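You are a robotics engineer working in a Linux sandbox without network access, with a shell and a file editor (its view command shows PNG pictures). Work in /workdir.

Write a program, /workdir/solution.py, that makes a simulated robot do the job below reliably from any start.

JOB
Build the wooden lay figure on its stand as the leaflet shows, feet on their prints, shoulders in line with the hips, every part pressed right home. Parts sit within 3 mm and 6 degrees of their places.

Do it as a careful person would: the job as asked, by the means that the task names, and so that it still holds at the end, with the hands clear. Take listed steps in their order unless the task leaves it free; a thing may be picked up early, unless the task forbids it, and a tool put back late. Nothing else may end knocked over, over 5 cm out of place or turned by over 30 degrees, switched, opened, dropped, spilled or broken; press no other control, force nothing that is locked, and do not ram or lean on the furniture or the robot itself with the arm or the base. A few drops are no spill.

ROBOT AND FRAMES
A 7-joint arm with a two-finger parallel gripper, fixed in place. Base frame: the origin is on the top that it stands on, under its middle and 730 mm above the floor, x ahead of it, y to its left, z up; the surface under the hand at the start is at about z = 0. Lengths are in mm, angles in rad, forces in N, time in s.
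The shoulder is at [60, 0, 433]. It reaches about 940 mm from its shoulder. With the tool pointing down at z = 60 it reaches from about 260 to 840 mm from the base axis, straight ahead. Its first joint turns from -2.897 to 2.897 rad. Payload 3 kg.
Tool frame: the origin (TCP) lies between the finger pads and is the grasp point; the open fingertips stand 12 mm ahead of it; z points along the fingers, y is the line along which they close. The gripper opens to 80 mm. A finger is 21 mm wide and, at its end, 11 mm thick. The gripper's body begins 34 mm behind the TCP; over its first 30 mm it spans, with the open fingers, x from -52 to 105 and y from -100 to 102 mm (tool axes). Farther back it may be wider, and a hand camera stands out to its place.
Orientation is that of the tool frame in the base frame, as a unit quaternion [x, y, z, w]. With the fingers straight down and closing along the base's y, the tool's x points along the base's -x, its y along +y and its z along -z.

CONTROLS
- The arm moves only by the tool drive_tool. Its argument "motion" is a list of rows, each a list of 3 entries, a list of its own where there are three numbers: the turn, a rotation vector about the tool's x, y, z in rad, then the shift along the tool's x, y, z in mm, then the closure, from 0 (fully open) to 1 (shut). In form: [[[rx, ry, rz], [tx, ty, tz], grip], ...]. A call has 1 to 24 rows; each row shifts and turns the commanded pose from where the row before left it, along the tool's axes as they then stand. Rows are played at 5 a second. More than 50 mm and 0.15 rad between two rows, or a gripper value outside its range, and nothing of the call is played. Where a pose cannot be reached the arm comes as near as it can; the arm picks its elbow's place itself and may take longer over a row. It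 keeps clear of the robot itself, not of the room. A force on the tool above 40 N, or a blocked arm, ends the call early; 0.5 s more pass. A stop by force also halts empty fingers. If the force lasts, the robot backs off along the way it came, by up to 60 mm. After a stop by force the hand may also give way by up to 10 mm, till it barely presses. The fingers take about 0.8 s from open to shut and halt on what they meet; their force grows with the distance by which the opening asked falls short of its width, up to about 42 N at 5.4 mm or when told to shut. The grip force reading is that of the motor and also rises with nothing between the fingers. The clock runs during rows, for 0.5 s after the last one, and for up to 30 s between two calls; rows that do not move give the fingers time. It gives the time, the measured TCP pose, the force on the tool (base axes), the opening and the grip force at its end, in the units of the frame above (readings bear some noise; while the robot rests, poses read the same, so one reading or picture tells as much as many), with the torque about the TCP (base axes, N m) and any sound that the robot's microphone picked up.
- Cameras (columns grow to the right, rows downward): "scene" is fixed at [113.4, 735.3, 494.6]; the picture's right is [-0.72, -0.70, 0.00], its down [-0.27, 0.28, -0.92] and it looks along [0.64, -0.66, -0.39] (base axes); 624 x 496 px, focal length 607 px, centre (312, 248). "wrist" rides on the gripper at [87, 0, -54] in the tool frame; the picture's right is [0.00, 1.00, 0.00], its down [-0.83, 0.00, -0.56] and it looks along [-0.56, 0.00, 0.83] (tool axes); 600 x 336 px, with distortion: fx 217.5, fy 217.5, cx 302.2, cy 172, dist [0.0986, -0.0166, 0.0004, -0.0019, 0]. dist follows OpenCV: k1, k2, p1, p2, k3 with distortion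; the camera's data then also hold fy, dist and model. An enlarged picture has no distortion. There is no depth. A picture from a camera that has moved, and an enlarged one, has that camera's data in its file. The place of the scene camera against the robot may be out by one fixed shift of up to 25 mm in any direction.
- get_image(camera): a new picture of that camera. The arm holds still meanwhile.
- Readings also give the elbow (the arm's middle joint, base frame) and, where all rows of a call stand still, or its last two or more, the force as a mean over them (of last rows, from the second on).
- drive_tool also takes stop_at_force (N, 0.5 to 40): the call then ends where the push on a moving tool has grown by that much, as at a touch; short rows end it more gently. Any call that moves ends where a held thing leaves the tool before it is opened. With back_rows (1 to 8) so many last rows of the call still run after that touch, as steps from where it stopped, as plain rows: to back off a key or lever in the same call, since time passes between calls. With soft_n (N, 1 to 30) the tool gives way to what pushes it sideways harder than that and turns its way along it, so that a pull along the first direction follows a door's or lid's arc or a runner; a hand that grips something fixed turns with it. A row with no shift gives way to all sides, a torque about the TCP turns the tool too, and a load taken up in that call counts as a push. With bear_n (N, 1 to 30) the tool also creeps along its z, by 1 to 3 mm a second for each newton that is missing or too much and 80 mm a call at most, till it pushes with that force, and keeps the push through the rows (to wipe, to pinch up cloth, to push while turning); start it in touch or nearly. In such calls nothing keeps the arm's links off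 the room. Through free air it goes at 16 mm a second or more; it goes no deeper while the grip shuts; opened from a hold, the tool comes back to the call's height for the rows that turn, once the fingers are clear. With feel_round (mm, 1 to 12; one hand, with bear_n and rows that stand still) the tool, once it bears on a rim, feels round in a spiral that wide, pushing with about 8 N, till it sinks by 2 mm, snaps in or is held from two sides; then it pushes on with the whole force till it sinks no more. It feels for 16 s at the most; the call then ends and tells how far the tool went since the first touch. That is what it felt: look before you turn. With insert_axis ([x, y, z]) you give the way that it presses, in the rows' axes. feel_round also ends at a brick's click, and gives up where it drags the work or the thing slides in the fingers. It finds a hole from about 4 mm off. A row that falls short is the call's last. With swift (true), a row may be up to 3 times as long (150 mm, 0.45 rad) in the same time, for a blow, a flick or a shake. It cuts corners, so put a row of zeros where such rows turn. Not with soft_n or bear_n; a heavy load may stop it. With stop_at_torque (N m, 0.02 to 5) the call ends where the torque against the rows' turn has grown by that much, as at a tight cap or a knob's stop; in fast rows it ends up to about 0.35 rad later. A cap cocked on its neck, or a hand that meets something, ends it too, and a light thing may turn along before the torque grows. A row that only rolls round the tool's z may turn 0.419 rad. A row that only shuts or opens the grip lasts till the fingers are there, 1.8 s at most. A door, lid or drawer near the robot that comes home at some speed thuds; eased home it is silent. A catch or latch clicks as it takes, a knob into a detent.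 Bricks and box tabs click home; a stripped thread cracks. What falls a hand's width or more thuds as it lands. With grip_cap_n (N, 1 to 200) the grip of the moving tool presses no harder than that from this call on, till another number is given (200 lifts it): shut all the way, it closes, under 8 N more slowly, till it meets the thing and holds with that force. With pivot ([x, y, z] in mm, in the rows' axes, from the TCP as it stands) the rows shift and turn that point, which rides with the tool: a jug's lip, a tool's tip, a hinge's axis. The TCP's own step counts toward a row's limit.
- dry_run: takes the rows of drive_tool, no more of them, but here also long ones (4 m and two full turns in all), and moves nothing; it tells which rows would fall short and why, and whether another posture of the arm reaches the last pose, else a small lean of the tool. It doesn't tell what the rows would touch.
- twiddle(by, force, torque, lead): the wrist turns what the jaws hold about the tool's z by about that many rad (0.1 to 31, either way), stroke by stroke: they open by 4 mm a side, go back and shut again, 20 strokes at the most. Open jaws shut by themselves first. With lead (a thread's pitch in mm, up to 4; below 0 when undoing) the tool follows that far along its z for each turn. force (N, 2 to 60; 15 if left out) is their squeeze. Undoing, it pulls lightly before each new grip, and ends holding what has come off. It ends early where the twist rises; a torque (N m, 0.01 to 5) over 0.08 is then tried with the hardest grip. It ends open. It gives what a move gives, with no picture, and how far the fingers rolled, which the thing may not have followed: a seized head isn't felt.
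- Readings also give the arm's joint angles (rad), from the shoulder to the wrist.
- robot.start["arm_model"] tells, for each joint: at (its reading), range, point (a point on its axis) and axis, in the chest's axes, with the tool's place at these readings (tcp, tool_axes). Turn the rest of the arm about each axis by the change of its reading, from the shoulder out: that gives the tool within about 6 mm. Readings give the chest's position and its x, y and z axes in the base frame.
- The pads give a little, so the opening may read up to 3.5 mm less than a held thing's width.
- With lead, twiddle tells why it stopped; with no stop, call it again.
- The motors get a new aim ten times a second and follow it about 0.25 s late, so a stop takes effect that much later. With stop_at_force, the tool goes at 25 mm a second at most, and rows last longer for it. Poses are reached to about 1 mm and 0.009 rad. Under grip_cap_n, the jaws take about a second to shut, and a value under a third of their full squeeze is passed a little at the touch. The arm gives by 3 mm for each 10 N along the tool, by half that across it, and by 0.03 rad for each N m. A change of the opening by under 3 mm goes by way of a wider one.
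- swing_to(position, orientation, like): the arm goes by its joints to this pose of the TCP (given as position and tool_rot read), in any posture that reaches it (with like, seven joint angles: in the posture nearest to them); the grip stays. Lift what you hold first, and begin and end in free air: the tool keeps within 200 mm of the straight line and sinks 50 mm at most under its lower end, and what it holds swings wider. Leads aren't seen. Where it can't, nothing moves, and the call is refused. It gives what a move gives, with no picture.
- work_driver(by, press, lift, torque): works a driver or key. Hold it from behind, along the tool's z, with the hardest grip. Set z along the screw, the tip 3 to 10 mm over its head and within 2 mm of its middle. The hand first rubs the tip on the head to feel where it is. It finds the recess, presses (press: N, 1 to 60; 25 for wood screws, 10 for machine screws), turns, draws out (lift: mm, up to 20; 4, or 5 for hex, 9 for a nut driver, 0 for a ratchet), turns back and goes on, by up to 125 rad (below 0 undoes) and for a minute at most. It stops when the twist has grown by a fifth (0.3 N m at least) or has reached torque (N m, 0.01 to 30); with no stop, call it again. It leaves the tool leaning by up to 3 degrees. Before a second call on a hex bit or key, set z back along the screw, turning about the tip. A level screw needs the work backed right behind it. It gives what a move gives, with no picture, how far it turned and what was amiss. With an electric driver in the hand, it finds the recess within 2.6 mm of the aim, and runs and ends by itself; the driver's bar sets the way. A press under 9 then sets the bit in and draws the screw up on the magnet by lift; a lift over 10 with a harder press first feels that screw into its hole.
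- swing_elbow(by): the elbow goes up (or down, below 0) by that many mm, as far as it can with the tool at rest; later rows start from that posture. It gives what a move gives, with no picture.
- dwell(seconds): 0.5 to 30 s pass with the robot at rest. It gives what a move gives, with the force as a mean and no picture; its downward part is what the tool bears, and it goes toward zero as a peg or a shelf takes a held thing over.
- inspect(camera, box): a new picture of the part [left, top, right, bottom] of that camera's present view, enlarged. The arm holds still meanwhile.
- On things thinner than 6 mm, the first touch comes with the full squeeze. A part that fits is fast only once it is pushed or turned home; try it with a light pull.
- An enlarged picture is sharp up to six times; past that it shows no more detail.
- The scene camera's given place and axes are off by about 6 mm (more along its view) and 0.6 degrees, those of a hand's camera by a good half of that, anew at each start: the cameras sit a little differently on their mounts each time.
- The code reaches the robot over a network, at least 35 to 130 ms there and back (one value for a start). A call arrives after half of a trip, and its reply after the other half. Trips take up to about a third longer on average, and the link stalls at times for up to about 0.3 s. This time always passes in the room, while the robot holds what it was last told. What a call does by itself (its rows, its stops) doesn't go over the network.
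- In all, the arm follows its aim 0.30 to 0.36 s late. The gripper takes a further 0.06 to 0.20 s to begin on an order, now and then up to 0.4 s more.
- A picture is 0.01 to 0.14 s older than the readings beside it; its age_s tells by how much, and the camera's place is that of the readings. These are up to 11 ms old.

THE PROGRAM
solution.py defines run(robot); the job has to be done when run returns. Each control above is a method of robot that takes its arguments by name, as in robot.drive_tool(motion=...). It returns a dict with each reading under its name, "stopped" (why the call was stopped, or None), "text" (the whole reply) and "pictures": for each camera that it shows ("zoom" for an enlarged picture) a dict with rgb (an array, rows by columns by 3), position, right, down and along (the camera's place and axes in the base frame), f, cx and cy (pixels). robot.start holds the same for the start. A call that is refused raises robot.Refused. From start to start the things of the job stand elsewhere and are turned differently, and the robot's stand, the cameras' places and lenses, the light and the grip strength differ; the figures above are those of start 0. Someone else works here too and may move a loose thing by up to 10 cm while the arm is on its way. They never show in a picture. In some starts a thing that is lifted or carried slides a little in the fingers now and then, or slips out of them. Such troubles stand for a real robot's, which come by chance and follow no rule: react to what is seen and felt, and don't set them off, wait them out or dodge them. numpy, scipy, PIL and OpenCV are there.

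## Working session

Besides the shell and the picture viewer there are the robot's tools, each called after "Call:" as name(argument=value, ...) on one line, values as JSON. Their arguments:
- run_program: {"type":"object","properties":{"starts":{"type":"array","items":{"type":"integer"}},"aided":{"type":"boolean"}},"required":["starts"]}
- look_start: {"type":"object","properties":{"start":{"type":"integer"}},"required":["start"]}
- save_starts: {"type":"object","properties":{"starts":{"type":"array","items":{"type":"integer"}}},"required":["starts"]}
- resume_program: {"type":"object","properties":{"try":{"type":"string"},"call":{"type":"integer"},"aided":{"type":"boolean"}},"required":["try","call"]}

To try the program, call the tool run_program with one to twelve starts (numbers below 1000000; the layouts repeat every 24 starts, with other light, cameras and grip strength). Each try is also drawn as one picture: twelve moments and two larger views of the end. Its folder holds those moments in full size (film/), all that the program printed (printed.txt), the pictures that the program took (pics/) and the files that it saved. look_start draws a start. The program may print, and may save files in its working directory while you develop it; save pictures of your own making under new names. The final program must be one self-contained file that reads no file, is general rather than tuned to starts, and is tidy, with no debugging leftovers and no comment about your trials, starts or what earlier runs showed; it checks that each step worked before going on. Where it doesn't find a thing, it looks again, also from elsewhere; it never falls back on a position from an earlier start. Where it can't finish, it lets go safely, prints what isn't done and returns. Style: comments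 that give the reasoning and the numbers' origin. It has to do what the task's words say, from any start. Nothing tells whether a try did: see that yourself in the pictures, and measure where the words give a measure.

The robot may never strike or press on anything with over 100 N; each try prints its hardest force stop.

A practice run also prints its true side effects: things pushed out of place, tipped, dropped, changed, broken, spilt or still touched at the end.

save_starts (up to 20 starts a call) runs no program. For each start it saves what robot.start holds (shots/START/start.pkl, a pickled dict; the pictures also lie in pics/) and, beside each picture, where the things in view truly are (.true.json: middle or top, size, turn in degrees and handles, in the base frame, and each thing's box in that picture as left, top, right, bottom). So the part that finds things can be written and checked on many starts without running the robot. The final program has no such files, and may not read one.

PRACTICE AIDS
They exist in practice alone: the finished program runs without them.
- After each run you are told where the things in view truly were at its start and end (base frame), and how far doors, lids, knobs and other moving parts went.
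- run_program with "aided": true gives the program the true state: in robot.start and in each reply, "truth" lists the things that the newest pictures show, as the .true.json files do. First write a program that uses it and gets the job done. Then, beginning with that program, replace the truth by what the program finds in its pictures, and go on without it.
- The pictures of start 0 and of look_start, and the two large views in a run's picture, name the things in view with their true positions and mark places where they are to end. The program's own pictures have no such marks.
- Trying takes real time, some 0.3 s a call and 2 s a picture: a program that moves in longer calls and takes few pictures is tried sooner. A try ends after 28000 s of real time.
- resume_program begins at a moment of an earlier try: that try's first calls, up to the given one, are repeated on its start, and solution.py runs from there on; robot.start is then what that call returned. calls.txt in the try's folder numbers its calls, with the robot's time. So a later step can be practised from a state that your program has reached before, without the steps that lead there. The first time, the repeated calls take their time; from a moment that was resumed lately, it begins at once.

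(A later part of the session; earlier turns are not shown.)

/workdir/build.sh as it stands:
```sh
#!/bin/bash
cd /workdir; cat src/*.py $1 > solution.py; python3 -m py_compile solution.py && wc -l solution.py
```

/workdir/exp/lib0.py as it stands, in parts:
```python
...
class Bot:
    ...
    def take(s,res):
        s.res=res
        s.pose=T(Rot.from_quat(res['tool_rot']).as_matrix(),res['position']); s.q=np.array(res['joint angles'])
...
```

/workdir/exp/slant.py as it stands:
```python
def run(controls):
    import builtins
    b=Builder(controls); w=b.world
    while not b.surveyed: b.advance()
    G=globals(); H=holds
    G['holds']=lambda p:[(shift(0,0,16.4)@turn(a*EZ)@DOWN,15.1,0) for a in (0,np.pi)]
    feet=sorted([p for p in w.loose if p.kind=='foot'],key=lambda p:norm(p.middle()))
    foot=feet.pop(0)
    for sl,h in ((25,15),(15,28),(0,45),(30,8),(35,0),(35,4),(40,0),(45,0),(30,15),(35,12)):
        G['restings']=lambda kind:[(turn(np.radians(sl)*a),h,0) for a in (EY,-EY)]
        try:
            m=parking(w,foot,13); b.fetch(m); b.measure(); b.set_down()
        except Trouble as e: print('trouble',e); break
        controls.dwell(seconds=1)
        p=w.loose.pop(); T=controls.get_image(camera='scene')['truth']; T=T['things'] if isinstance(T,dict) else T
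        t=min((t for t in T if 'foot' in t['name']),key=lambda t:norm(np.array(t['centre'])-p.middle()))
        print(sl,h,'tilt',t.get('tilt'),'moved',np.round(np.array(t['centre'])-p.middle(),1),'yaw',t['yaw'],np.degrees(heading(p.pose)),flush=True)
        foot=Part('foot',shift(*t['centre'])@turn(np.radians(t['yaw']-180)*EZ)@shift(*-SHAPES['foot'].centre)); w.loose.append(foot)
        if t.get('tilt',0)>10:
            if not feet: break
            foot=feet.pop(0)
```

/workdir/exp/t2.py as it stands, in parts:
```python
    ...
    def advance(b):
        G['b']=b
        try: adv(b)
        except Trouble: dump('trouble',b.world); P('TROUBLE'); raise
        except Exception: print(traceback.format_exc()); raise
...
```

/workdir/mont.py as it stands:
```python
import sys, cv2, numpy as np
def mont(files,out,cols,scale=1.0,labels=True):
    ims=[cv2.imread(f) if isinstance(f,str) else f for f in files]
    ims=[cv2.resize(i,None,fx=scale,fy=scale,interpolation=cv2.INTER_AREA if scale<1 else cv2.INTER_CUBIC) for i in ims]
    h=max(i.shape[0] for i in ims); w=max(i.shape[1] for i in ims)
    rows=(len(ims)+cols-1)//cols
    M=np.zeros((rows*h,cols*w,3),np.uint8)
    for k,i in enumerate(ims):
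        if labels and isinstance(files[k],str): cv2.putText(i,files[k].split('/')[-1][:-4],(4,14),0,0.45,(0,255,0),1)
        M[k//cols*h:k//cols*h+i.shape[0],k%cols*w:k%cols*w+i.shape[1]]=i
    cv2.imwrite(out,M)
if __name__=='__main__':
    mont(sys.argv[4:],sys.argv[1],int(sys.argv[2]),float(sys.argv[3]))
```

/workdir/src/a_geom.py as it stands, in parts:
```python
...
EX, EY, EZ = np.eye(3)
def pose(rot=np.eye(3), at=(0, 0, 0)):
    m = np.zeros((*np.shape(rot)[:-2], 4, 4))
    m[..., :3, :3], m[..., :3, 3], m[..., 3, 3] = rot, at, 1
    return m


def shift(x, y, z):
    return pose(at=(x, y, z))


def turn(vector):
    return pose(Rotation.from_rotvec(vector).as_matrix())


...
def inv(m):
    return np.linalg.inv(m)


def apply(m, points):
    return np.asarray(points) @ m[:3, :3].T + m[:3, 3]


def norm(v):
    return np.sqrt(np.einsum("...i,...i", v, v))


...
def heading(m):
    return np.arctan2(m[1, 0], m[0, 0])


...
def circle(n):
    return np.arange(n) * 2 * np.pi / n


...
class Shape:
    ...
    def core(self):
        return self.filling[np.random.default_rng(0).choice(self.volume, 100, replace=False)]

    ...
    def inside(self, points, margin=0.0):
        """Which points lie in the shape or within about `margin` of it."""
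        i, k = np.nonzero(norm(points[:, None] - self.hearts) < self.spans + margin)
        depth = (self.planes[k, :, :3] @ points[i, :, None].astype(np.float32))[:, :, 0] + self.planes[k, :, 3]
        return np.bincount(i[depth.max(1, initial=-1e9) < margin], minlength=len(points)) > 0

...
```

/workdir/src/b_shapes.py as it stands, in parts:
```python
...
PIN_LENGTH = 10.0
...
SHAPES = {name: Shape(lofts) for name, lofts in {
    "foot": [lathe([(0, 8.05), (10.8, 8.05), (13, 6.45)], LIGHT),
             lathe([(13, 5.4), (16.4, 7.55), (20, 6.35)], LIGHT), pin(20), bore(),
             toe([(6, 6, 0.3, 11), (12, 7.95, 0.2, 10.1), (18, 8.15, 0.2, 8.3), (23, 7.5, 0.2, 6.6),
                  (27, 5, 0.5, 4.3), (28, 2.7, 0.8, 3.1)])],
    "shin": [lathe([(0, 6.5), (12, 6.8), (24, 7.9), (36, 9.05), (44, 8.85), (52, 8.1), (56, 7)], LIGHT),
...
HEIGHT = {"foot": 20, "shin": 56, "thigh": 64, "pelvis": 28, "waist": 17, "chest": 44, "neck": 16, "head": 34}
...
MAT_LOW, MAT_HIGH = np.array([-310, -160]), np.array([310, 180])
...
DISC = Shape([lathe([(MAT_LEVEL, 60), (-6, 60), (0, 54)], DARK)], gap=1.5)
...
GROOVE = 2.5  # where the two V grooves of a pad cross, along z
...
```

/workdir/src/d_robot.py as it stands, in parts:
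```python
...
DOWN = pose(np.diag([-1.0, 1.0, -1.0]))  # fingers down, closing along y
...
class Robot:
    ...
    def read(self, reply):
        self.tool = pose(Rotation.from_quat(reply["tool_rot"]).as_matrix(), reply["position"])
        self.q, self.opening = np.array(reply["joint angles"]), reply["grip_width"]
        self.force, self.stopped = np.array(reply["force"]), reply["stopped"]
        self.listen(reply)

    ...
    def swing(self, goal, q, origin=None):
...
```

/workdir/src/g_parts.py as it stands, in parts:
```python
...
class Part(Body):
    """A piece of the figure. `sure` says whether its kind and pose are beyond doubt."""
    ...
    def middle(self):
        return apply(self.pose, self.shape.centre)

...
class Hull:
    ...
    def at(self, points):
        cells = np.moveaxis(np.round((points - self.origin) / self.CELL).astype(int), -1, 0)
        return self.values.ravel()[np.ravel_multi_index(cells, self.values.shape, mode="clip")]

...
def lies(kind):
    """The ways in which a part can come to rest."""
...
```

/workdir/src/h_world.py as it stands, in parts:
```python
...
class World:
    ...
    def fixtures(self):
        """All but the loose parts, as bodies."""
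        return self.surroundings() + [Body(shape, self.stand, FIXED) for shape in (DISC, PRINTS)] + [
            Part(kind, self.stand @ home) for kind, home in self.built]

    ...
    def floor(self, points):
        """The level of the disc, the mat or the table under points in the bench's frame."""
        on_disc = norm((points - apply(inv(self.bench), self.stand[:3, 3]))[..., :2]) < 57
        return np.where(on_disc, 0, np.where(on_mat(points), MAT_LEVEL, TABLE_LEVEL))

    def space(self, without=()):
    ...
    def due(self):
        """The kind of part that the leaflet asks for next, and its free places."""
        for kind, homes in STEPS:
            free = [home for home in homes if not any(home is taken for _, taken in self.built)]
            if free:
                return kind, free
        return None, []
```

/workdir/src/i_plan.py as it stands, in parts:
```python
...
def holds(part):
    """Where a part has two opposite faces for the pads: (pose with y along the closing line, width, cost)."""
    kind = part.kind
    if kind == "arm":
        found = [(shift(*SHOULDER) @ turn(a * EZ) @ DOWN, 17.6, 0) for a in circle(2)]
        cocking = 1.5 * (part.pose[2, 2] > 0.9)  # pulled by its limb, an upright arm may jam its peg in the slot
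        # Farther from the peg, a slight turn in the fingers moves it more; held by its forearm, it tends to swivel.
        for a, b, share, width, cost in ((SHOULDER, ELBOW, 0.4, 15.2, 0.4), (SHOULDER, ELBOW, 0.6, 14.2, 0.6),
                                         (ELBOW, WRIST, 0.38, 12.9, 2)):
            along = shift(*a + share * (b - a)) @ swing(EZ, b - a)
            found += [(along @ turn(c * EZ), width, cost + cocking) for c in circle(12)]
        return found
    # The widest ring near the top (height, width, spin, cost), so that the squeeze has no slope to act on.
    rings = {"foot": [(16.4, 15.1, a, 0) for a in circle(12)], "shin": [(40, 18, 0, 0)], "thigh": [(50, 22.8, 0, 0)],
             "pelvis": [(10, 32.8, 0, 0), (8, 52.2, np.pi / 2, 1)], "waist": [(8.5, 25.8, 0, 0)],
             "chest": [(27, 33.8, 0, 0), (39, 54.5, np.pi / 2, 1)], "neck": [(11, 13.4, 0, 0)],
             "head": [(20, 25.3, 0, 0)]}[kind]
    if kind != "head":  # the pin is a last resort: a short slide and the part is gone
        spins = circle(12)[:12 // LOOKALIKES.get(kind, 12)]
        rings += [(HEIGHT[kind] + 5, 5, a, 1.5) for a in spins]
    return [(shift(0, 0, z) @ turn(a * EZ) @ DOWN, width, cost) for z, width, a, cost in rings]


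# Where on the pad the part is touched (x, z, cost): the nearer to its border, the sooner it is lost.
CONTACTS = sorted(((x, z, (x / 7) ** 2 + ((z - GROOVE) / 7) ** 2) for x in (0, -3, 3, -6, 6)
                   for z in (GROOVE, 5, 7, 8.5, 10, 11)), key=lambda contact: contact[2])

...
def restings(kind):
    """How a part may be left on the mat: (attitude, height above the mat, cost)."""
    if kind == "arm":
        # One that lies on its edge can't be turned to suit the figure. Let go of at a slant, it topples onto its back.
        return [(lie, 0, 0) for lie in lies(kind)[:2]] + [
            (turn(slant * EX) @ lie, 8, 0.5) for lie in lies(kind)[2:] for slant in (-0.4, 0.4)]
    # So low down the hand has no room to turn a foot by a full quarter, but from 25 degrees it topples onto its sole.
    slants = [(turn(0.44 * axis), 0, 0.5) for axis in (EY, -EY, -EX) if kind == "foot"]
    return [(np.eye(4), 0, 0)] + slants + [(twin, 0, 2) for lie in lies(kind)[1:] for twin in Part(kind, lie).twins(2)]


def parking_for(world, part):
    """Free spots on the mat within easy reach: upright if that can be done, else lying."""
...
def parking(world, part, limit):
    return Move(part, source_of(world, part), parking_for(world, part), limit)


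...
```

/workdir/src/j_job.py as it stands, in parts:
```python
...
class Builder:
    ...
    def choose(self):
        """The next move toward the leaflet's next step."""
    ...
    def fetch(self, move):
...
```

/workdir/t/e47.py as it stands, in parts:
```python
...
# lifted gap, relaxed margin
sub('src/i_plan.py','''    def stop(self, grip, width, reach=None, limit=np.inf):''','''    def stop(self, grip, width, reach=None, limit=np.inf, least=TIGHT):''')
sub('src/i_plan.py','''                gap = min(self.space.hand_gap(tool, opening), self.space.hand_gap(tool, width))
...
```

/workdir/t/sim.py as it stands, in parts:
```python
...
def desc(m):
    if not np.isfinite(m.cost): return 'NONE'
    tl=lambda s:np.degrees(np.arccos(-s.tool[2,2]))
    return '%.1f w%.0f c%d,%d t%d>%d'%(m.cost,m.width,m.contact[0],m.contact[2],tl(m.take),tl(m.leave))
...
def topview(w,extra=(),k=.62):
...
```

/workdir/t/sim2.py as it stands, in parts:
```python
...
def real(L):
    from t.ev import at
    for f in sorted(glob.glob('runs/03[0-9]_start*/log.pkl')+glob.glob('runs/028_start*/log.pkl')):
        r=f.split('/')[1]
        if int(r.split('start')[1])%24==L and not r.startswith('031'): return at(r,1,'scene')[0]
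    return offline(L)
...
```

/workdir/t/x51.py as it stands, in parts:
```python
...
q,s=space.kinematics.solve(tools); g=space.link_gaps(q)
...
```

```bash
cd /workdir && cat t/sim2.py; cat show.sh; cat dev.py | head -40; nproc; ls runs | tail -30
```

```text
from t.sim import *
def play(w,verbose=True):
    b=Builder.__new__(Builder); b.world=w; b.robot=w.robot; b.looked_ahead=False; b.parked=Counter(); o=[]
    for n in range(22):
        kind,homes=w.due()
        if not kind: break
        if not any(p.kind==kind for p in w.loose): o.append(kind+' missing'); w.built.append((kind,homes[0])); continue
        t=time.time()
        try: m=b.clear_ahead() or b.choose()
        except Trouble as e:
            p=next(p for p in w.loose if p.kind==kind); o.append('**FAIL %s@%s (%.0fs)'%(kind,np.round(p.middle()[:2]).astype(int),time.time()-t)); w.loose.remove(p); w.built.append((kind,homes[0])); continue
        h=min(homes,key=lambda h:norm((w.stand@h-m.leave.place)[:3,3])); home=m.part.kind==kind and norm((w.stand@h-m.leave.place)[:3,3])<1
        if m.cost>3 or not home: o.append('%s%s@%s %s (%.0fs)'%('' if home else 'PARK ',m.part.kind,np.round(m.part.middle()[:2]).astype(int),desc(m),time.time()-t))
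        w.loose.remove(m.part)
        if home: w.built.append((kind,h))
        else:
            pl=m.leave.place; b.parked[m.part.kind]+=1
            if m.part.kind=='arm' and abs(pl[2,1])<.9:
                c=apply(pl,SHAPES['arm'].centre); ax=unit((pl[:3,:3]@(ELBOW-SHOULDER))*[1,1,0]); R=swing(pl[:3,1],np.sign(pl[2,1])*EZ)@pose(pl[:3,:3])
                pl=shift(c[0],c[1],16)@R@shift(*-SHAPES['arm'].centre); o[-1]+=' tumble'
            if m.part.kind=='foot' and .8<pl[2,2]<.99: pl=shift(*pl[:2,3],8)@turn(heading(pl)*EZ); o[-1]+=' topple'
            w.loose.append(Part(m.part.kind,pl))
    return o
def real(L):
    from t.ev import at
    for f in sorted(glob.glob('runs/03[0-9]_start*/log.pkl')+glob.glob('runs/028_start*/log.pkl')):
        r=f.split('/')[1]
        if int(r.split('start')[1])%24==L and not r.startswith('031'): return at(r,1,'scene')[0]
    return offline(L)
if __name__=='__main__':
  for L in map(int,sys.argv[1:]):
    t0=time.time(); o=play(real(L)); print(L,'%.0fs'%(time.time()-t0),' | '.join(o),flush=True)
#!/bin/bash
# show.sh RUN [regex]
for d in /workdir/runs/$1*; do echo "== $(basename $d)"; grep -v '^$' $d/printed.txt | grep -E "${2:-Setb|END|AMISS|RESEAT|PARK|Error|Not done|pop|thud|REFUSED|POSTURE}" | cut -c1-${3:-170}; done
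import pickle,glob,sys,time
def load(*mods):
    for m in mods: exec(compile(open(glob.glob(f'/workdir/src/{m}*.py')[0]).read(),m,'exec'),globals())
load(*[f[len('/workdir/src/'):][:2] for f in sorted(glob.glob('/workdir/src/*.py'))])
np.set_printoptions(suppress=True,precision=2,linewidth=170)
from mont import mont
def campose(p):
    U,_,V=np.linalg.svd(np.c_[p['right'],p['down'],p['along']]); return pose(U@V,p['position'])
MOUNT0=pose(Rotation.from_euler('ZYX',[90,0,-34.2],degrees=True).as_matrix(),[87,0,-54])
def logviews(run,mount=MOUNT0,sfix=np.eye(4)):
    out=[]
    for l in pickle.load(open(glob.glob(f'/workdir/runs/{run}*/log.pkl')[0],'rb')):
        C=campose(l['pic']); tool=l['pose'].copy()
        if l['cam']=='wrist': tool[:3,:3]=C[:3,:3]@MOUNT0[:3,:3].T; C=tool@mount
        else: C=C@sfix
        v=View(l['cam'],l['pic'],C,tool,l['w']); v.tag=l['tag']; out.append(v)
    return out
def overlay(view,bodies,others=(),k=2,most=400):
    im=cv2.resize(view.rgb[:,:,::-1].copy(),None,fx=k,fy=k,interpolation=cv2.INTER_CUBIC)
    for b in bodies:
        own,px,n,w,st=outline_in(view,b,hand_blockers(view)+[(o.shape,o.place_in(view)) for o in [*bodies,*others] if o is not b],most)
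        for p,ww in zip(px,w): cv2.circle(im,tuple(int(x) for x in ((p+.5)*k-.5)*8),6,(0,255,0) if ww==1 else (255,255,0),-1,cv2.LINE_AA,3)
    return im
def fmt(m): return str(np.round(m[:3,3],2))+str(np.round(Rotation.from_matrix(m[:3,:3]).as_euler('ZYX',degrees=True),2))
def shapefit(make,x0,groups,rounds=(1.5,1,.7,.5),sig=1.0):
    """groups: list of (body, views). Alternates pose fits and a shape step."""
    x=np.array(x0,float); sig=np.broadcast_to(sig,x.shape)
    for s in rounds:
        sh=Shape(make(x)); A=[];r=[];W=[]
        alt=[Shape(make(x+.1*e*np.minimum(sig,1)),gap=.25) for e in np.eye(len(x))]; base=Shape(make(x),gap=.25)
        for g,(b,vs) in enumerate(groups):
            b.shape=sh; fit([b],vs,[s,s*.7])
            for v in vs:
                own,px,n,w,st=outline_in(v,b,hand_blockers(v),300)
                if len(own)<5: continue
                mm=norm(apply(b.place_in(v),b.shape.centre)-v.eye[:3,3])/v.f
                off,stg=v.edges_across(px,n,int(s/mm)+2,st); off=off*mm
                sc=stg*np.exp(-.5*(off/(.6*s))**2); j=sc.argmax(1); o=off[np.arange(len(j)),j]; ww=w*sc.max(1)
                def dist(shape,P):
                    e=apply(inv(P),v.eye[:3,3]); sight=e-shape.points
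2
036_start13
037_start13
038_start6
039_start13
040_start10
040_start13
040_start18
040_start20
040_start21
040_start22
040_start23
040_start6
041_start100
041_start104
041_start106
041_start113
041_start23
041_start98
041_start99
042_start101
042_start102
042_start103
042_start104
042_start105
042_start107
042_start108
042_start110
042_start113
042_start133
043_start105
```

```bash
cd /workdir && grep -v '^$' runs/043_start105/printed.txt | head; tail -20 runs/043_start105/calls.txt | cut -c1-200; ./show.sh 042_start105 'FETCH|Setb|left|thud' | head -40
```

```text
trouble a carry was stopped (stopped in row 12: the held thing left the tool; the commanded pose is now the measured one)
53 92.1 s inspect
54 93.3 s swing_to
55 93.4 s inspect
56 94.6 s swing_to
57 94.7 s inspect
58 104.5 s inspect
59 104.6 s inspect
60 111.6 s drive_tool
61 114.4 s swing_to
62 114.5 s inspect
63 118.3 s drive_tool
64 118.3 s inspect
65 120.3 s drive_tool
66 122.0 s drive_tool
67 123.4 s drive_tool
68 128.1 s drive_tool
69 128.2 s inspect
70 128.3 s inspect
71 129.9 s drive_tool
72 132.8 s drive_tool
== 042_start105
#58 t98 FETCH foot [596. 334.  24.] cost 0.7 w15 c-3,5 t1>0 skew 0 to [466. 200.  28.]
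#162 t273 FETCH foot [741. 298.  24.] cost 1.1 w15 c3,7 t0>0 skew 0 to [495. 201.  28.]
#196 t325 FETCH shin [286. 238.  42.] cost 0.1 w18 c0,2 t12>12 skew 0 to [466. 200.  48.]
#228 t368 FETCH shin [460. 347.  42.] cost 0.1 w18 c0,2 t0>0 skew 0 to [495. 200.  48.]
#262 t420 FETCH thigh [783. 239.  46.] cost 0.1 w23 c0,2 t12>12 skew 0 to [466. 200. 104.]
#294 t489 FETCH thigh [523. 365.  46.] cost 0.0 w23 c0,2 t0>0 skew 0 to [495. 199. 104.]
#328 t536 FETCH pelvis [651. 395.  24.] cost 2.6 w33 c3,8 t16>12 skew 0 to [481. 199. 168.]
#361 t591 FETCH waist [436. 296.  22.] cost 1.9 w26 c0,8 t11>12 skew 0 to [481. 199. 197.]
#398 t667 FETCH chest [634. 149.  35.] cost 0.3 w34 c0,2 t23>23 skew 0 to [481. 199. 213.]
#430 t714 FETCH arm [252. 115.  73.] cost 2.0 w18 c3,2 t10>12 skew 0 to [463. 200. 258.]
#469 t781 FETCH arm [329. 116.  73.] cost 1.7 w18 c-3,5 t13>12 skew 0 to [499. 199. 258.]
#499 t825 FETCH neck [484. 394.   7.] cost 3.3 w13 c0,11 t36>56 skew 0 to [481. 199. 258.]
#532 t879 FETCH head [761. 185.  26.] cost 0.2 w25 c0,2 t12>11 skew 0 to [481. 199. 274.]
```

```bash
cd /workdir && ./show.sh 042_start108 'FETCH|Setb|left|thud|survey|measure|PARK' 220 | head -70
```

```text
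== 042_start108
#53 t99 survey 29s 13 of 13 strays 0 chest[125 270] pelvis[ 98 386] thigh[386 675] thigh[422 527] head[537 675] shin[280 571] shin[544 499] foot[265 692] foot[208 624] neck[317 375] arm[292 314] arm[239 260] waist_[167 5
#55 t99 FETCH foot [208. 624.  16.] cost 0.9 w15 c0,8 t0>0 skew 0 to [350. 491.  29.]
#69 t135   measure 0.73 slide [-0.8 -0.6  1.1] [ 2.1  0.7 -0.4] w 13.0 
#71 t141     . swing_to the held thing left the tool; the commanded pose i F [0.6, -1.0, 0.0] w 0.2 []
Setback: a swing was stopped (the held thing left the tool; the commanded pose is now the measured one).
#91 t169 survey 8s 13 of 13 strays 0 chest[124 270] pelvis[ 98 386] thigh[385 675] thigh[421 527] head[537 675] shin[280 571] shin[544 499] foot[266 692] neck[317 375] waist_[167 581] arm[292 313] arm[238 259] foot_[303 
#91 t169 FETCH foot [303. 469.  37.] cost 4.5 w15 c6,8 t11>15 skew 0 to [188. 470.  17.]
#103 t202   measure 0.78 slide [ 0.2 -0.6  1.6] [ 0.6  0.7 -0.1] w 13.1 
#103 t202   PARK
#132 t256 survey 8s 13 of 13 strays 0 chest[125 270] pelvis[ 98 386] thigh[386 675] thigh[421 527] head[537 675] shin[280 571] shin[545 499] foot[266 691] neck[317 375] waist_[167 582] arm[293 314] arm[239 260] foot_[172
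#132 t256 FETCH foot [172. 467.  17.] cost 3.8 w15 c-6,7 t1>0 skew 0 to [176. 434.  17.]
#146 t292   measure 0.72 slide [-0.7 -0.5  0.4] [ 2.1 -4.1 -0.5] w 12.9 
#146 t292   PARK
#172 t340 survey 7s 13 of 13 strays 0 chest[125 270] pelvis[ 98 386] thigh[386 675] thigh[421 528] head[537 675] shin[281 571] shin[544 499] foot[266 691] neck[317 375] waist_[168 582] arm[293 314] arm[239 260] foot_[170
#172 t340 FETCH foot [170. 466.  16.] cost 3.9 w15 c-6,7 t1>0 skew 0 to [177. 435.  17.]
#185 t374   measure 0.75 slide [-0.3 -0.6  1.3] [ 1.2 -1.2 -0.6] w 12.9 
#185 t374   PARK
#212 t420 survey 8s 13 of 13 strays 0 chest[124 270] pelvis[ 98 386] thigh[385 675] thigh[421 528] head[537 675] shin[280 572] shin[544 499] foot[265 692] neck[317 375] waist_[167 582] arm[293 314] arm[239 260] foot_[171
#212 t420 FETCH foot [171. 468.  17.] cost 3.9 w15 c-6,7 t1>0 skew 0 to [177. 435.  17.]
#225 t455   measure 0.71 slide [-0.6 -0.6  0.8] [ 4.4 -7.  -3.5] w 13.2 
#225 t455   PARK
#251 t503 survey 7s 13 of 13 strays 0 chest[125 270] pelvis[ 98 386] thigh[385 675] thigh[422 527] head[537 675] shin[281 571] shin[545 499] foot[266 691] neck[317 375] waist_[167 582] arm[292 314] arm[239 260] foot_[171
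#251 t503 FETCH foot [171. 466.  16.] cost 4.1 w15 c-6,7 t9>15 skew 0 to [201. 439.  16.]
#263 t535   measure 0.70 slide [-0.8 -0.5  0. ] [ 4.  -3.5  0.8] w 12.6 
#263 t535   PARK
#289 t580 survey 8s 13 of 13 strays 0 chest[124 270] pelvis[ 98 386] thigh[386 675] thigh[422 528] head[537 675] shin[281 572] shin[544 499] foot[266 691] neck[317 375] waist_[168 583] arm[292 314] arm[238 260] foot_[171
#289 t580 FETCH foot [266. 691.  15.] cost 0.6 w15 c0,7 t13>12 skew 0 to [350. 491.  29.]
#304 t620   measure 0.69 slide [ 0.5 -0.6  0.6] [-0.  -0.3 -0.7] w 13.6 
#309 t626   measure 0.79 slide [ 0.5 -0.7  0.6] [ 0.2 -0.7 -1. ] w 13.5 
#312 t630   measure 0.74 slide [ 0.5 -0.6  0.5] [-0.2 -0.8 -1. ] w 13.5 fig 0.67/195 stand [0.1 0.  0.1] y-0.0
#319 t637   measure 0.72 slide [ 0.4 -0.6  0.7] [-0.1 -0.4 -1. ] w 13.5 fig 0.68/188 stand [ 0.2 -0.3  0. ] y0.1
Setback: the foot can't be gripped.
#361 t702 survey 10s 12 of 12 strays 0 chest[125 270] pelvis[ 98 385] thigh[386 675] thigh[421 527] head[537 675] shin[281 571] shin[544 499] neck[317 375] waist_[167 582] foot_[171 467] arm[292 314] arm[239 260]
Setback: the foot can't be gripped.
#388 t753 survey 8s 12 of 12 strays 0 chest[125 270] pelvis[ 98 386] thigh[386 675] thigh[421 527] head[537 675] shin[281 571] shin[544 499] neck[317 375] waist_[167 582] foot_[172 467] arm[293 314] arm[239 260]
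Setback: the foot can't be gripped.
#415 t803 survey 9s 12 of 12 strays 0 chest[125 270] pelvis[ 98 386] thigh[386 675] thigh[421 527] head[537 675] shin[281 571] shin[544 499] neck[317 375] waist_[167 582] foot_[171 467] arm[292 314] arm[239 260]
Setback: the foot can't be gripped.
#444 t856 survey 8s 12 of 12 strays 0 chest[125 270] pelvis[ 98 386] thigh[386 675] thigh[422 527] head[537 675] shin[281 571] shin[545 500] neck[317 375] waist_[167 582] foot_[171 467] arm[293 314] arm[239 260]
Setback: the foot can't be gripped.
#471 t910 survey 7s 12 of 12 strays 0 chest[125 270] pelvis[ 98 386] thigh[385 675] thigh[422 527] head[537 675] shin[281 571] shin[545 499] neck[317 375] waist_[167 582] foot_[172 467] arm[292 314] arm[239 260]
Setback: the foot can't be gripped.
#499 t958 survey 9s 12 of 12 strays 0 chest[124 270] pelvis[ 97 386] thigh[386 675] thigh[422 527] head[537 675] shin[281 571] shin[545 499] neck[317 375] waist_[167 582] foot_[171 467] arm[293 314] arm[238 260]
Setback: the foot can't be gripped.
#527 t1009 survey 8s 12 of 12 strays 0 chest[124 270] pelvis[ 98 386] thigh[386 675] thigh[422 527] head[537 675] shin[280 572] shin[545 499] neck[317 375] waist_[167 582] foot_[171 467] arm[292 314] arm[238 260]
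Setback: the foot can't be gripped.
#554 t1059 survey 8s 12 of 12 strays 0 chest[125 270] pelvis[ 98 386] thigh[386 675] thigh[421 527] head[537 675] shin[281 571] shin[545 499] neck[317 375] waist_[167 582] foot_[171 467] arm[293 314] arm[239 260]
Setback: the foot can't be gripped.
```

```bash
cd /workdir && python3 - <<'E'
from t.edit import *
sub('exp/slant.py',"m=parking(w,foot,13); b.fetch(m)","m=parking(w,foot,13); print('grip',m.cost,m.contact,np.degrees(np.arccos(-m.take.tool[2,2])),np.degrees(np.arccos(-m.leave.tool[2,2]))); b.fetch(m)")
E
./build.sh exp/slant.py
```

```text
2237 solution.py
```

Call:
run_program(starts=[0], aided=true)

```text
start 0: the program ran to its end; ended at 384 s after 199 calls; force stops 0; side effects: none; picture: runs/044_start0/film.png
truly, at the start (base frame, mm): wooden pelvis middle [754.0, 234.0, 27.0], turned 65.0 degrees; wooden arm middle [402.0, 15.0, 73.0], turned -180.0 degrees; wooden arm middle [478.0, 15.0, 73.0], turned 0.0 degrees; wooden foot middle [758.0, -22.0, 23.0], turned 158.0 degrees; wooden shin middle [678.0, 221.0, 41.0], turned -148.0 degrees; wooden thigh middle [784.0, 130.0, 45.0], turned 125.0 degrees; wooden foot middle [735.0, 92.0, 23.0], turned 71.0 degrees; wooden shin middle [573.0, 302.0, 33.0], turned -60.0 degrees; wooden thigh middle [641.0, 268.0, 45.0], turned 131.0 degrees; waist ball middle [439.0, 60.0, 22.0], turned -40.0 degrees; wooden chest middle [501.0, 203.0, 35.0], turned -27.0 degrees; neck piece middle [392.0, 72.0, 21.0], turned -83.0 degrees; egg-shaped head middle [872.0, 150.0, 25.0], turned 70.0 degrees; figure stand middle [630.0, 100.0, 23.0], turned 180.0 degrees; lay figure work mat middle [630.0, 110.0, 59.0], turned -180.0 degrees; lay figure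 leaflet middle [559.0, -201.0, 133.0], turned 178.0 degrees
truly, at the end (base frame, mm): wooden pelvis middle [754.0, 234.0, 27.0], turned 65.0 degrees; wooden arm middle [402.0, 15.0, 73.0], turned -180.0 degrees; wooden arm middle [478.0, 15.0, 73.0], turned 0.0 degrees; wooden foot middle [418.0, 202.0, 23.0], turned 143.0 degrees; wooden shin middle [678.0, 221.0, 41.0], turned -148.0 degrees; wooden thigh middle [784.0, 130.0, 45.0], turned 125.0 degrees; wooden foot middle [340.0, 225.0, 15.0], turned -26.0 degrees; wooden shin middle [573.0, 302.0, 33.0], turned -60.0 degrees; wooden thigh middle [641.0, 268.0, 45.0], turned 131.0 degrees; waist ball middle [439.0, 60.0, 22.0], turned -40.0 degrees; wooden chest middle [501.0, 203.0, 35.0], turned -27.0 degrees; neck piece middle [392.0, 72.0, 21.0], turned -83.0 degrees; egg-shaped head middle [872.0, 150.0, 25.0], turned 70.0 degrees; lay figure work mat middle [630.0, 110.0, 59.0], turned 180.0 degrees; figure stand middle [630.0, 100.0, 23.0], turned 180.0 degrees; lay figure leaflet middle [559.0, -201.0, 133.0], turned 178.0 degrees
grip 1.5056139779957196 [0.  0.  8.5] 13.023834552607413 12.999999999999996
25 15 tilt 0 moved [ -5.1  -7.6 -17. ] yaw 46.0 -135.0
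grip 0.7790470760477619 [0.  0.  8.5] 12.000000000000018 3.000000000000166
15 28 tilt 97 moved [-25.1   0.4 -37.6] yaw -26.0 0.0
grip 0.8455961574104537 [0.  0.  8.5] 2.103635478143985 0.0
0 45 tilt 0 moved [ -0.1  -0.6 -45.1] yaw -46.0 135.0
grip 1.2120303015856746 [0.  0.  8.5] 8.537736462515939e-07 29.999999999999993
30 8 tilt 0 moved [ -0.1 -10.6 -10.1] yaw -95.0 89.99999999999999
grip 1.3175794790799489 [0.  0.  8.5] 12.000000000000018 22.999999999999993
35 0 tilt 0 moved [  0.9 -10.6  -1.9] yaw -97.0 89.99999999999999
grip 1.0530569433593149 [0.  0.  8.5] 12.000000000000018 22.999999999999993
35 4 tilt 0 moved [-12.1  -0.6  -5.9] yaw 176.0 0.0
grip 1.4029781373036725 [-3.   0.   8.5] 23.999999999999975 15.999999999999947
40 0 tilt 0 moved [ 7.9 -7.6 -1.7] yaw 143.0 -45.00000000000003
grip 1.5652674314355772 [3.  0.  8.5] 23.999999999999975 20.999999999999982
trouble the foot is no longer where it was
```

```bash
cd /workdir && python3 - <<'E'
from t.edit import *
sub('src/i_plan.py','''    # So low down the hand has no room to turn a foot by a full quarter, but from 25 degrees it topples onto its sole.
    slants = [(turn(0.44 * axis), 0, 0.5) for axis in (EY, -EY, -EX) if kind == "foot"]
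''','''    # So low down the hand has no room to turn a foot by a full quarter, but up to 40 degrees it topples onto its sole.
    slants = [(turn(slant * axis), 0, slant) for slant in (0.44, 0.61) for axis in (EY, -EY, -EX) if kind == "foot"]
''')
sub('src/i_plan.py','''# Where on the pad the part is touched (x, z, cost): the nearer to its border, the sooner it is lost.
CONTACTS = sorted(((x, z, (x / 7) ** 2 + ((z - GROOVE) / 7) ** 2) for x in (0, -3, 3, -6, 6)
                   for z in (GROOVE, 5, 7, 8.5, 10, 11)), key=lambda contact: contact[2])''','''# Where on the pad the part is touched (x, z, cost): the nearer to its border, the sooner it is lost. The very tips
# may even shoot a round part away as they close.
CONTACTS = sorted(((x, z, (x / 7) ** 2 + ((z - GROOVE) / 7) ** 2 + max(z - 9, 0) ** 2 * 0.6) for x in (0, -3, 3, -6, 6)
                   for z in (GROOVE, 5, 7, 8.5, 10, 11)), key=lambda contact: contact[2])''')
E
cat > t/lying.py <<'E'
from t.sim2 import *
import dev
rng=np.random.default_rng(int(sys.argv[1])); kinds=sys.argv[3:] ; N=int(sys.argv[2])
def rest(w,kind,lie,xy,yaw):
    from scipy.spatial import ConvexHull
    S=SHAPES[kind]; H=ConvexHull(S.points); c=S.core.mean(0); R=turn(yaw*EZ)@lie
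    # roll onto the nearest stable face
    eq=H.equations; n=eq[:,:3]; d=-(n@c+eq[:,3]); down=-R[2,:3]
    k=np.argmin(d+30*(1-n@down)+1e3*(n@down<.93)); R=R@swing(n[k],down) if lie[2,2]<.9 else R
    P=shift(*xy,0)@R@shift(*-c); pts=apply(P,S.points); z=(w.floor(pts)-pts[:,2]).max()
    return w.bench@shift(0,0,z)@P
def one(w,kind):
    b=Builder.__new__(Builder); b.world=w; b.robot=w.robot; b.looked_ahead=True; b.parked=Counter(); o=[]
    for n in range(8):
        try: m=b.choose()
        except Trouble: return o+['**FAIL']
        homes=w.due()[1]; h=min(homes,key=lambda h:norm((w.stand@h-m.leave.place)[:3,3])); home=m.part.kind==kind and norm((w.stand@h-m.leave.place)[:3,3])<1
        pl=m.leave.place; o.append(('' if home else 'P:'+m.part.kind+'(%.0f) '%np.degrees(np.arccos(np.clip(pl[2,2],-1,1))))+desc(m))
        if home: return o
        w.loose.remove(m.part); b.parked[m.part.kind]+=1
        if m.part.kind=='arm' and abs(pl[2,1])<.9:
            c=apply(pl,SHAPES['arm'].centre); R=swing(pl[:3,1],np.sign(pl[2,1])*EZ)@pose(pl[:3,:3]); pl=shift(c[0],c[1],16)@R@shift(*-SHAPES['arm'].centre)
        if m.part.kind=='foot' and .75<pl[2,2]<.99: pl=shift(*pl[:2,3],8)@turn(heading(pl)*EZ)
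        w.loose.append(Part(m.part.kind,pl))
    return o+['**LOOP']
W={}
for i in range(N):
  for kind in kinds:
    L=int(rng.integers(24))
    if L not in W: W[L]=real(L)
    w=copy(W[L]); w.built=[]; w.loose=list(w.loose); advance(w,kind); w.loose=[p for p in w.loose if p.kind!=kind]
    if kind in('foot','shin','thigh','arm'): w.built.append((kind,w.due()[1][int(rng.integers(2))]))
    ls=lies(kind)[0 if kind=='arm' else 1:]; li=int(rng.integers(len(ls))); sp=w.space()
    while True:
        xy=np.clip(rng.normal(0,[130,90]),MAT_LOW+5,MAT_HIGH-5); P=rest(w,kind,ls[li],xy,rng.uniform(0,7))
        pts=apply(P,SHAPES[kind].skin)
        if sp.tree.query(pts)[0].min()>1 and not any(b.shape.inside(apply(inv(b.pose),pts),0).any() for b in w.fixtures()+w.loose if b.shape not in (DISC,)) or norm(xy)<45 and sp.tree.query(pts[pts[:,2]>32])[0].min()>1: break
    w.loose.append(Part(kind,P)); t=time.time()
    print(L,kind,li,np.round(xy),' | '.join(one(w,kind)),'%.0fs'%(time.time()-t),flush=True)
E
timeout 550 ./py t/lying.py 1 14 foot
```

```text
11 foot 2 [ 58. -48.] P:thigh(0) 0.0 w23 c0,2 t0>0 | P:foot(90) 6.4 w15 c6,7 t0>0 | P:foot(35) 2.7 w15 c-6,7 t0>55 | 0.9 w15 c0,8 t0>0 27s
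22 foot 1 [-96. -15.] P:foot(25) 4.2 w15 c-6,10 t20>44 | 0.8 w15 c0,8 t0>0 10s
2 foot 2 [-38. -70.] P:foot(35) 2.8 w15 c-6,7 t0>55 | 1.5 w15 c-3,8 t23>23 5s
3 foot 2 [-49. 175.] P:foot(35) 4.4 w5 c-6,7 t0>55 | 0.8 w15 c0,8 t0>0 14s
10 foot 2 [-160.  -61.] P:arm(113) 5.0 w14 c-3,2 t36>79 | **FAIL 27s
12 foot 2 [-66.  53.] P:foot(90) 4.5 w15 c-6,7 t15>15 | P:foot(35) 3.2 w15 c-6,7 t0>55 | 1.8 w15 c3,8 t23>23 11sTraceback (most recent call last):
  File "/workdir/t/lying.py", line 30, in <module>
    if L not in W: W[L]=real(L)
                        ~~~~^^^
  File "/workdir/t/sim2.py", line 29, in real
    return offline(L)
  File "/workdir/t/sim.py", line 7, in offline
    st=([t for t in T if nm(t)=='stand']+[dict(t,centre=apply(shift(*t['centre'])@turn(np.radians(t['yaw']-180)*EZ),[0,-10,0])) for t in T if nm(t)=='mat'])[0]; w.bench=shift(*st['centre'][:2],28)@turn(np.radians(st['yaw']-180)*EZ)
       ~~~~~~~~~~~~~~~~~~~~~~~~~~~~~~~~~~~~~~~~~~~~~~~~~~~~~~~~~~~~~~~~~~~~~~~~~~~~~~~~~~~~~~~~~~~~~~~~~~~~~~~~~~~~~~~~~~~~~~~~~~~~~~~~~~~~~~~~~~~~~~~~~~~~~^^^
IndexError: list index out of range
```

```bash
cd /workdir && python3 - <<'E'
from t.edit import *
sub('t/sim2.py',"""    for f in sorted(glob.glob('runs/03[0-9]_start*/log.pkl')+glob.glob('runs/028_start*/log.pkl')):
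        r=f.split('/')[1]
        if int(r.split('start')[1])%24==L and not r.startswith('031'): return at(r,1,'scene')[0]""","""    for f in sorted(glob.glob('runs/0[3-9][0-9]_start*/log.pkl')+glob.glob('runs/028_start*/log.pkl')):
        r=f.split('/')[1]
        if int(r.split('start')[1])%24==L and not r.startswith('031'):
            try: return at(r,1,'scene')[0]
            except StopIteration: pass""")
E
(timeout 570 ./py t/lying.py 2 25 foot > v/ly1.txt 2>&1 &) ; timeout 570 ./py t/lying.py 3 6 shin thigh waist neck head pelvis chest arm; cat v/ly1.txt
```

```text
19 shin 0 [-305.   38.] 1.8 w18 c-3,5 t40>45 1s
0 thigh 0 [-137.  -35.] 5.6 w23 c3,7 t15>70 4s
7 waist 0 [125. -18.] 3.9 w26 c3,10 t31>56 7s
15 neck 0 [201.  49.] P:neck(90) 4.2 w13 c-3,8 t23>19 | 3.3 w13 c6,7 t0>89 19s
1 head 0 [-32.  90.] 1.2 w25 c0,5 t37>45 1s
21 pelvis 0 [-38.  79.] P:head(0) 0.1 w25 c0,2 t8>12 | **FAIL 11s
2 chest 1 [ 91. -40.] P:chest(90) 3.0 w34 c0,2 t33>15 | 1.9 w34 c0,2 t19>70 4s
15 arm 3 [ -7. 127.] P:arm(113) 5.0 w14 c-6,8 t29>25 | 5.2 w14 c-6,8 t0>89 22s
15 shin 0 [145. -18.] 2.0 w18 c3,5 t15>70 1s
19 thigh 0 [ 76. -19.] P:thigh(90) 3.5 w23 c0,7 t24>15 | 3.7 w23 c3,7 t19>70 6s
9 waist 0 [-305.   62.] 3.5 w26 c6,8 t43>45 4s
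9 neck 0 [-213.    6.] 4.1 w13 c-6,8 t3>89 3s
22 head 0 [-264.  -82.] P:head(90) 3.9 w25 c0,5 t22>15 | 1.3 w25 c0,5 t44>45 4s
22 pelvis 1 [-281.  -45.] P:pelvis(90) 2.9 w33 c0,2 t19>29 | 2.7 w33 c0,2 t54>34 3s
23 chest 1 [ 207. -107.] 1.1 w34 c0,2 t19>56 0s
1 arm 0 [183.  -2.] P:arm(90) 8.4 w13 c-6,8 t43>44 | 5.0 w14 c6,5 t0>90 36s
9 shin 0 [219.  68.] 1.9 w18 c3,5 t15>70 1s
0 thigh 0 [-104.  123.] 4.9 w5 c6,8 t40>45 3s
2 waist 0 [158.  68.] 3.0 w26 c-6,2 t1>89 3s
16 neck 0 [106. -72.] P:head(0) 0.3 w25 c0,2 t10>12 | P:neck(90) 9.2 w13 c-6,8 t27>29 | 3.4 w13 c-6,7 t0>89 22s
22 head 0 [71. 20.] 6.4 w25 c-6,5 t55>23 7s
9 pelvis 1 [ 195. -155.] P:pelvis(90) 3.0 w33 c0,2 t19>29 | 1.2 w33 c0,2 t0>89 3s
8 chest 0 [ 139. -117.] 2.7 w54 c0,5 t5>89 1s
22 arm 3 [-26.  69.] P:arm(90) 4.1 w13 c-3,7 t42>29 | 6.3 w13 c0,7 t19>72 18s
13 shin 0 [ 96. 123.] 2.1 w18 c-3,7 t40>45 2s
22 thigh 0 [-106.  135.] 3.6 w23 c-6,8 t15>70 3s
8 waist 0 [-59.  44.] P:chest(0) 0.3 w34 c0,2 t23>23 | **FAIL 70s
12 neck 0 [-121.   43.] P:neck(90) 4.1 w13 c0,8 t11>15 | 3.4 w13 c-6,7 t0>89 8s
20 head 0 [ -72. -105.] 1.5 w25 c0,5 t7>89 1s
3 pelvis 1 [111.   1.] P:pelvis(90) 2.5 w33 c0,2 t19>29 | 1.2 w33 c0,2 t32>56 3s
12 chest 1 [  18. -137.] 1.5 w34 c0,2 t19>56 1s
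16 arm 3 [-102.  -43.] P:arm(90) 5.3 w13 c6,8 t15>19 | 5.0 w13 c0,5 t0>90 17s
21 shin 0 [106.  58.] 5.8 w5 c-6,8 t15>89 5s
15 thigh 0 [111. -43.] 2.0 w23 c-6,2 t40>45 2s
23 waist 0 [209. -25.] 2.5 w26 c-6,2 t1>89 5s
16 neck 0 [104. -50.] P:head(0) 0.3 w25 c0,2 t10>12 | 6.2 w13 c0,11 t36>56 15s
8 head 0 [283.  -2.] P:head(90) 4.9 w25 c-3,5 t37>29 | 1.6 w25 c0,2 t0>89 4s
13 pelvis 0 [ 95. -53.] **FAIL 10s
18 chest 1 [210. -60.] 2.0 w34 c0,2 t50>23 1s
21 arm 2 [-125.  -64.] P:neck(0) 2.3 w13 c0,8 t44>45 | **FAIL 32s
8 shin 0 [ -36. -145.] P:shin(90) 6.1 w18 c0,8 t18>15 | 3.8 w18 c-6,8 t0>89 10s
16 thigh 0 [85. -1.] 2.4 w23 c-3,7 t28>56 2s
9 waist 0 [-107.   32.] 4.2 w5 c6,8 t43>45 8s
3 neck 0 [-25. -75.] P:neck(90) 11.9 w5 c-6,10 t8>5 | 3.4 w13 c6,7 t0>89 62s
2 head 0 [ -20. -108.] P:head(90) 3.3 w25 c0,5 t22>15 | 1.6 w25 c0,2 t0>89 4s
17 pelvis 1 [-254.   13.] 5.4 w33 c0,2 t54>45 4s
10 chest 0 [ 69. -42.] **FAIL 13s
5 arm 3 [-10. -51.] 6.9 w14 c-3,2 t56>37 8s
20 foot 0 [ -54. -155.] P:foot(90) 10.1 w15 c-6,10 t5>5 | P:foot(90) 3.8 w15 c6,7 t0>0 | P:foot(90) 3.8 w15 c6,7 t0>0 | P:foot(90) 3.8 w15 c6,7 t0>0 | P:foot(90) 3.8 w15 c6,7 t0>0 | **FAIL 69s
7 foot 2 [-72.  88.] P:foot(35) 2.7 w15 c-6,7 t0>55 | 0.8 w15 c0,8 t0>0 8s
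17 foot 2 [59. -9.] P:foot(25) 3.2 w15 c-6,8 t0>64 | 0.8 w15 c0,8 t0>0 9s
16 foot 2 [ 16. -80.] P:foot(35) 2.8 w15 c-6,7 t0>55 | 0.8 w15 c0,8 t0>0 8s
13 foot 2 [ 53. -91.] P:thigh(0) 0.2 w23 c0,2 t23>23 | P:foot(90) 4.2 w15 c-6,7 t15>15 | P:foot(90) 3.9 w15 c-6,7 t15>15 | P:foot(90) 3.9 w15 c-6,7 t15>15 | P:foot(90) 3.9 w15 c-6,7 t15>15 | P:foot(90) 3.9 w15 c-6,7 t15>15 | **FAIL 30s
21 foot 1 [109.  12.] P:pelvis(0) 2.3 w5 c0,8 t1>0 | P:foot(35) 2.6 w15 c-6,7 t0>55 | 0.9 w15 c0,8 t12>12 23s
11 foot 1 [ 37. -15.] P:foot(35) 4.7 w5 c-6,8 t0>55 | 0.8 w15 c0,8 t0>0 8s
15 foot 2 [-184.   14.] P:neck(0) 6.6 w5 c-6,8 t38>34 | P:head(90) 2.5 w25 c0,5 t5>0 | **FAIL 33s
10 foot 2 [-100.   58.] P:foot(90) 4.0 w15 c-6,7 t15>15 | P:foot(35) 3.2 w15 c-6,7 t0>55 | 0.8 w15 c0,8 t0>0 14s
/workdir/t/sim.py:24: RuntimeWarning: invalid value encountered in arccos
  tl=lambda s:np.degrees(np.arccos(-s.tool[2,2]))
Traceback (most recent call last):
  File "/workdir/t/lying.py", line 39, in <module>
    print(L,kind,li,np.round(xy),' | '.join(one(w,kind)),'%.0fs'%(time.time()-t),flush=True)
                                            ~~~^^^^^^^^
  File "/workdir/t/lying.py", line 18, in one
    pl=m.leave.place; o.append(('' if home else 'P:'+m.part.kind+'(%.0f) '%np.degrees(np.arccos(np.clip(pl[2,2],-1,1))))+desc(m))
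                                                                                                                         ~~~~^^^
  File "/workdir/t/sim.py", line 25, in desc
    return '%.1f w%.0f c%d,%d t%d>%d'%(m.cost,m.width,m.contact[0],m.contact[2],tl(m.take),tl(m.leave))
           ~~~~~~~~~~~~~~~~~~~~~~~~~~^~~~~~~~~~~~~~~~~~~~~~~~~~~~~~~~~~~~~~~~~~~~~~~~~~~~~~~~~~~~~~~~~~
ValueError: cannot convert float NaN to integer
```

```bash
cd /workdir && python3 - <<'E'
from t.edit import *
sub('src/i_plan.py','''        rings += [(HEIGHT[kind] + 5, 5, a, 1.5) for a in spins]
    return [(shift(0, 0, z) @ turn(a * EZ) @ DOWN, width, cost) for z, width, a, cost in rings]
''','''        rings += [(HEIGHT[kind] + 5, 5, a, 1.5) for a in spins]
    # One that lies in a corner may be fetched out by its two ends.
    length = HEIGHT[kind] + PIN_LENGTH * (kind != "head")
    return [(shift(0, 0, z) @ turn(a * EZ) @ DOWN, width, cost) for z, width, a, cost in rings] + [
        (shift(0, 0, length / 2) @ turn(a * EZ) @ turn(side * np.pi / 2 * EX), length, 2.5)
        for a in circle(1 + (kind == "foot")) for side in (-1, 1)]
''')
sub('t/sim.py',"np.arccos(-s.tool[2,2])","np.arccos(np.clip(-s.tool[2,2],-1,1))")
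E
cat > t/l13.py <<'E'
from t.sim2 import *
import dev
src=open('t/lying.py').read(); exec(src[src.index('def rest('):src.index('W={}')])
w=real(13); w.loose=[p for p in w.loose if p.kind!='foot']
print(w.bench[:3,3],np.degrees(heading(w.bench)))
p=Part('foot',rest(w,'foot',lies('foot')[2],np.array([53,-91]),1.)); w.loose.append(p)
S=parking_for(w,p); n=len(S.places)//2; print(S.places[0][:3,3],S.places[n][:3,3])
p2=Part('foot',S.places[n-1]); w.loose[-1]=p2
S=parking_for(w,p2); print(S.places[0][:3,3],S.places[n][:3,3])
R=dev.restings; dev.restings=lambda k:[r for r in R(k) if r[2]<2]
for k in range(8):
    p3=Part('foot',shift(*p2.middle())@turn(k*np.pi/4*EZ)@shift(*-p2.middle())@p2.pose); w.loose[-1]=p3
    m=parking(w,p3,13); print(k,desc(m),m.cost<99 and m.leave.place[:3,3])
cv2.imwrite('v/a.jpg',topview(w))
E
./py t/l13.py
```

```text
[480.86  99.56  28.68] -0.09200325307620591
[291.02 184.89   8.73] [546.06 214.48   8.73]
[546.06 214.48   8.73] [320.94 139.84   8.73]
0 4.5 w5 c-6,7 t0>55 [556.04 233.04  13.29]
1 3.0 w15 c-6,7 t0>55 [556.04 233.04  13.29]
2 5.1 w15 c-6,10 t19>44 [557.63 221.91  12.11]
3 6.0 w5 c-6,10 t19>44 [557.63 221.91  12.11]
4 6.3 w15 c-6,7 t0>55 [556.04 233.04  13.29]
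5 3.1 w15 c-6,7 t0>55 [556.04 233.04  13.29]
6 12.5 w5 c-6,11 t0>55 [556.04 233.04  13.29]
7 8.0 w15 c-6,8 t0>55 [556.04 233.04  13.29]
```

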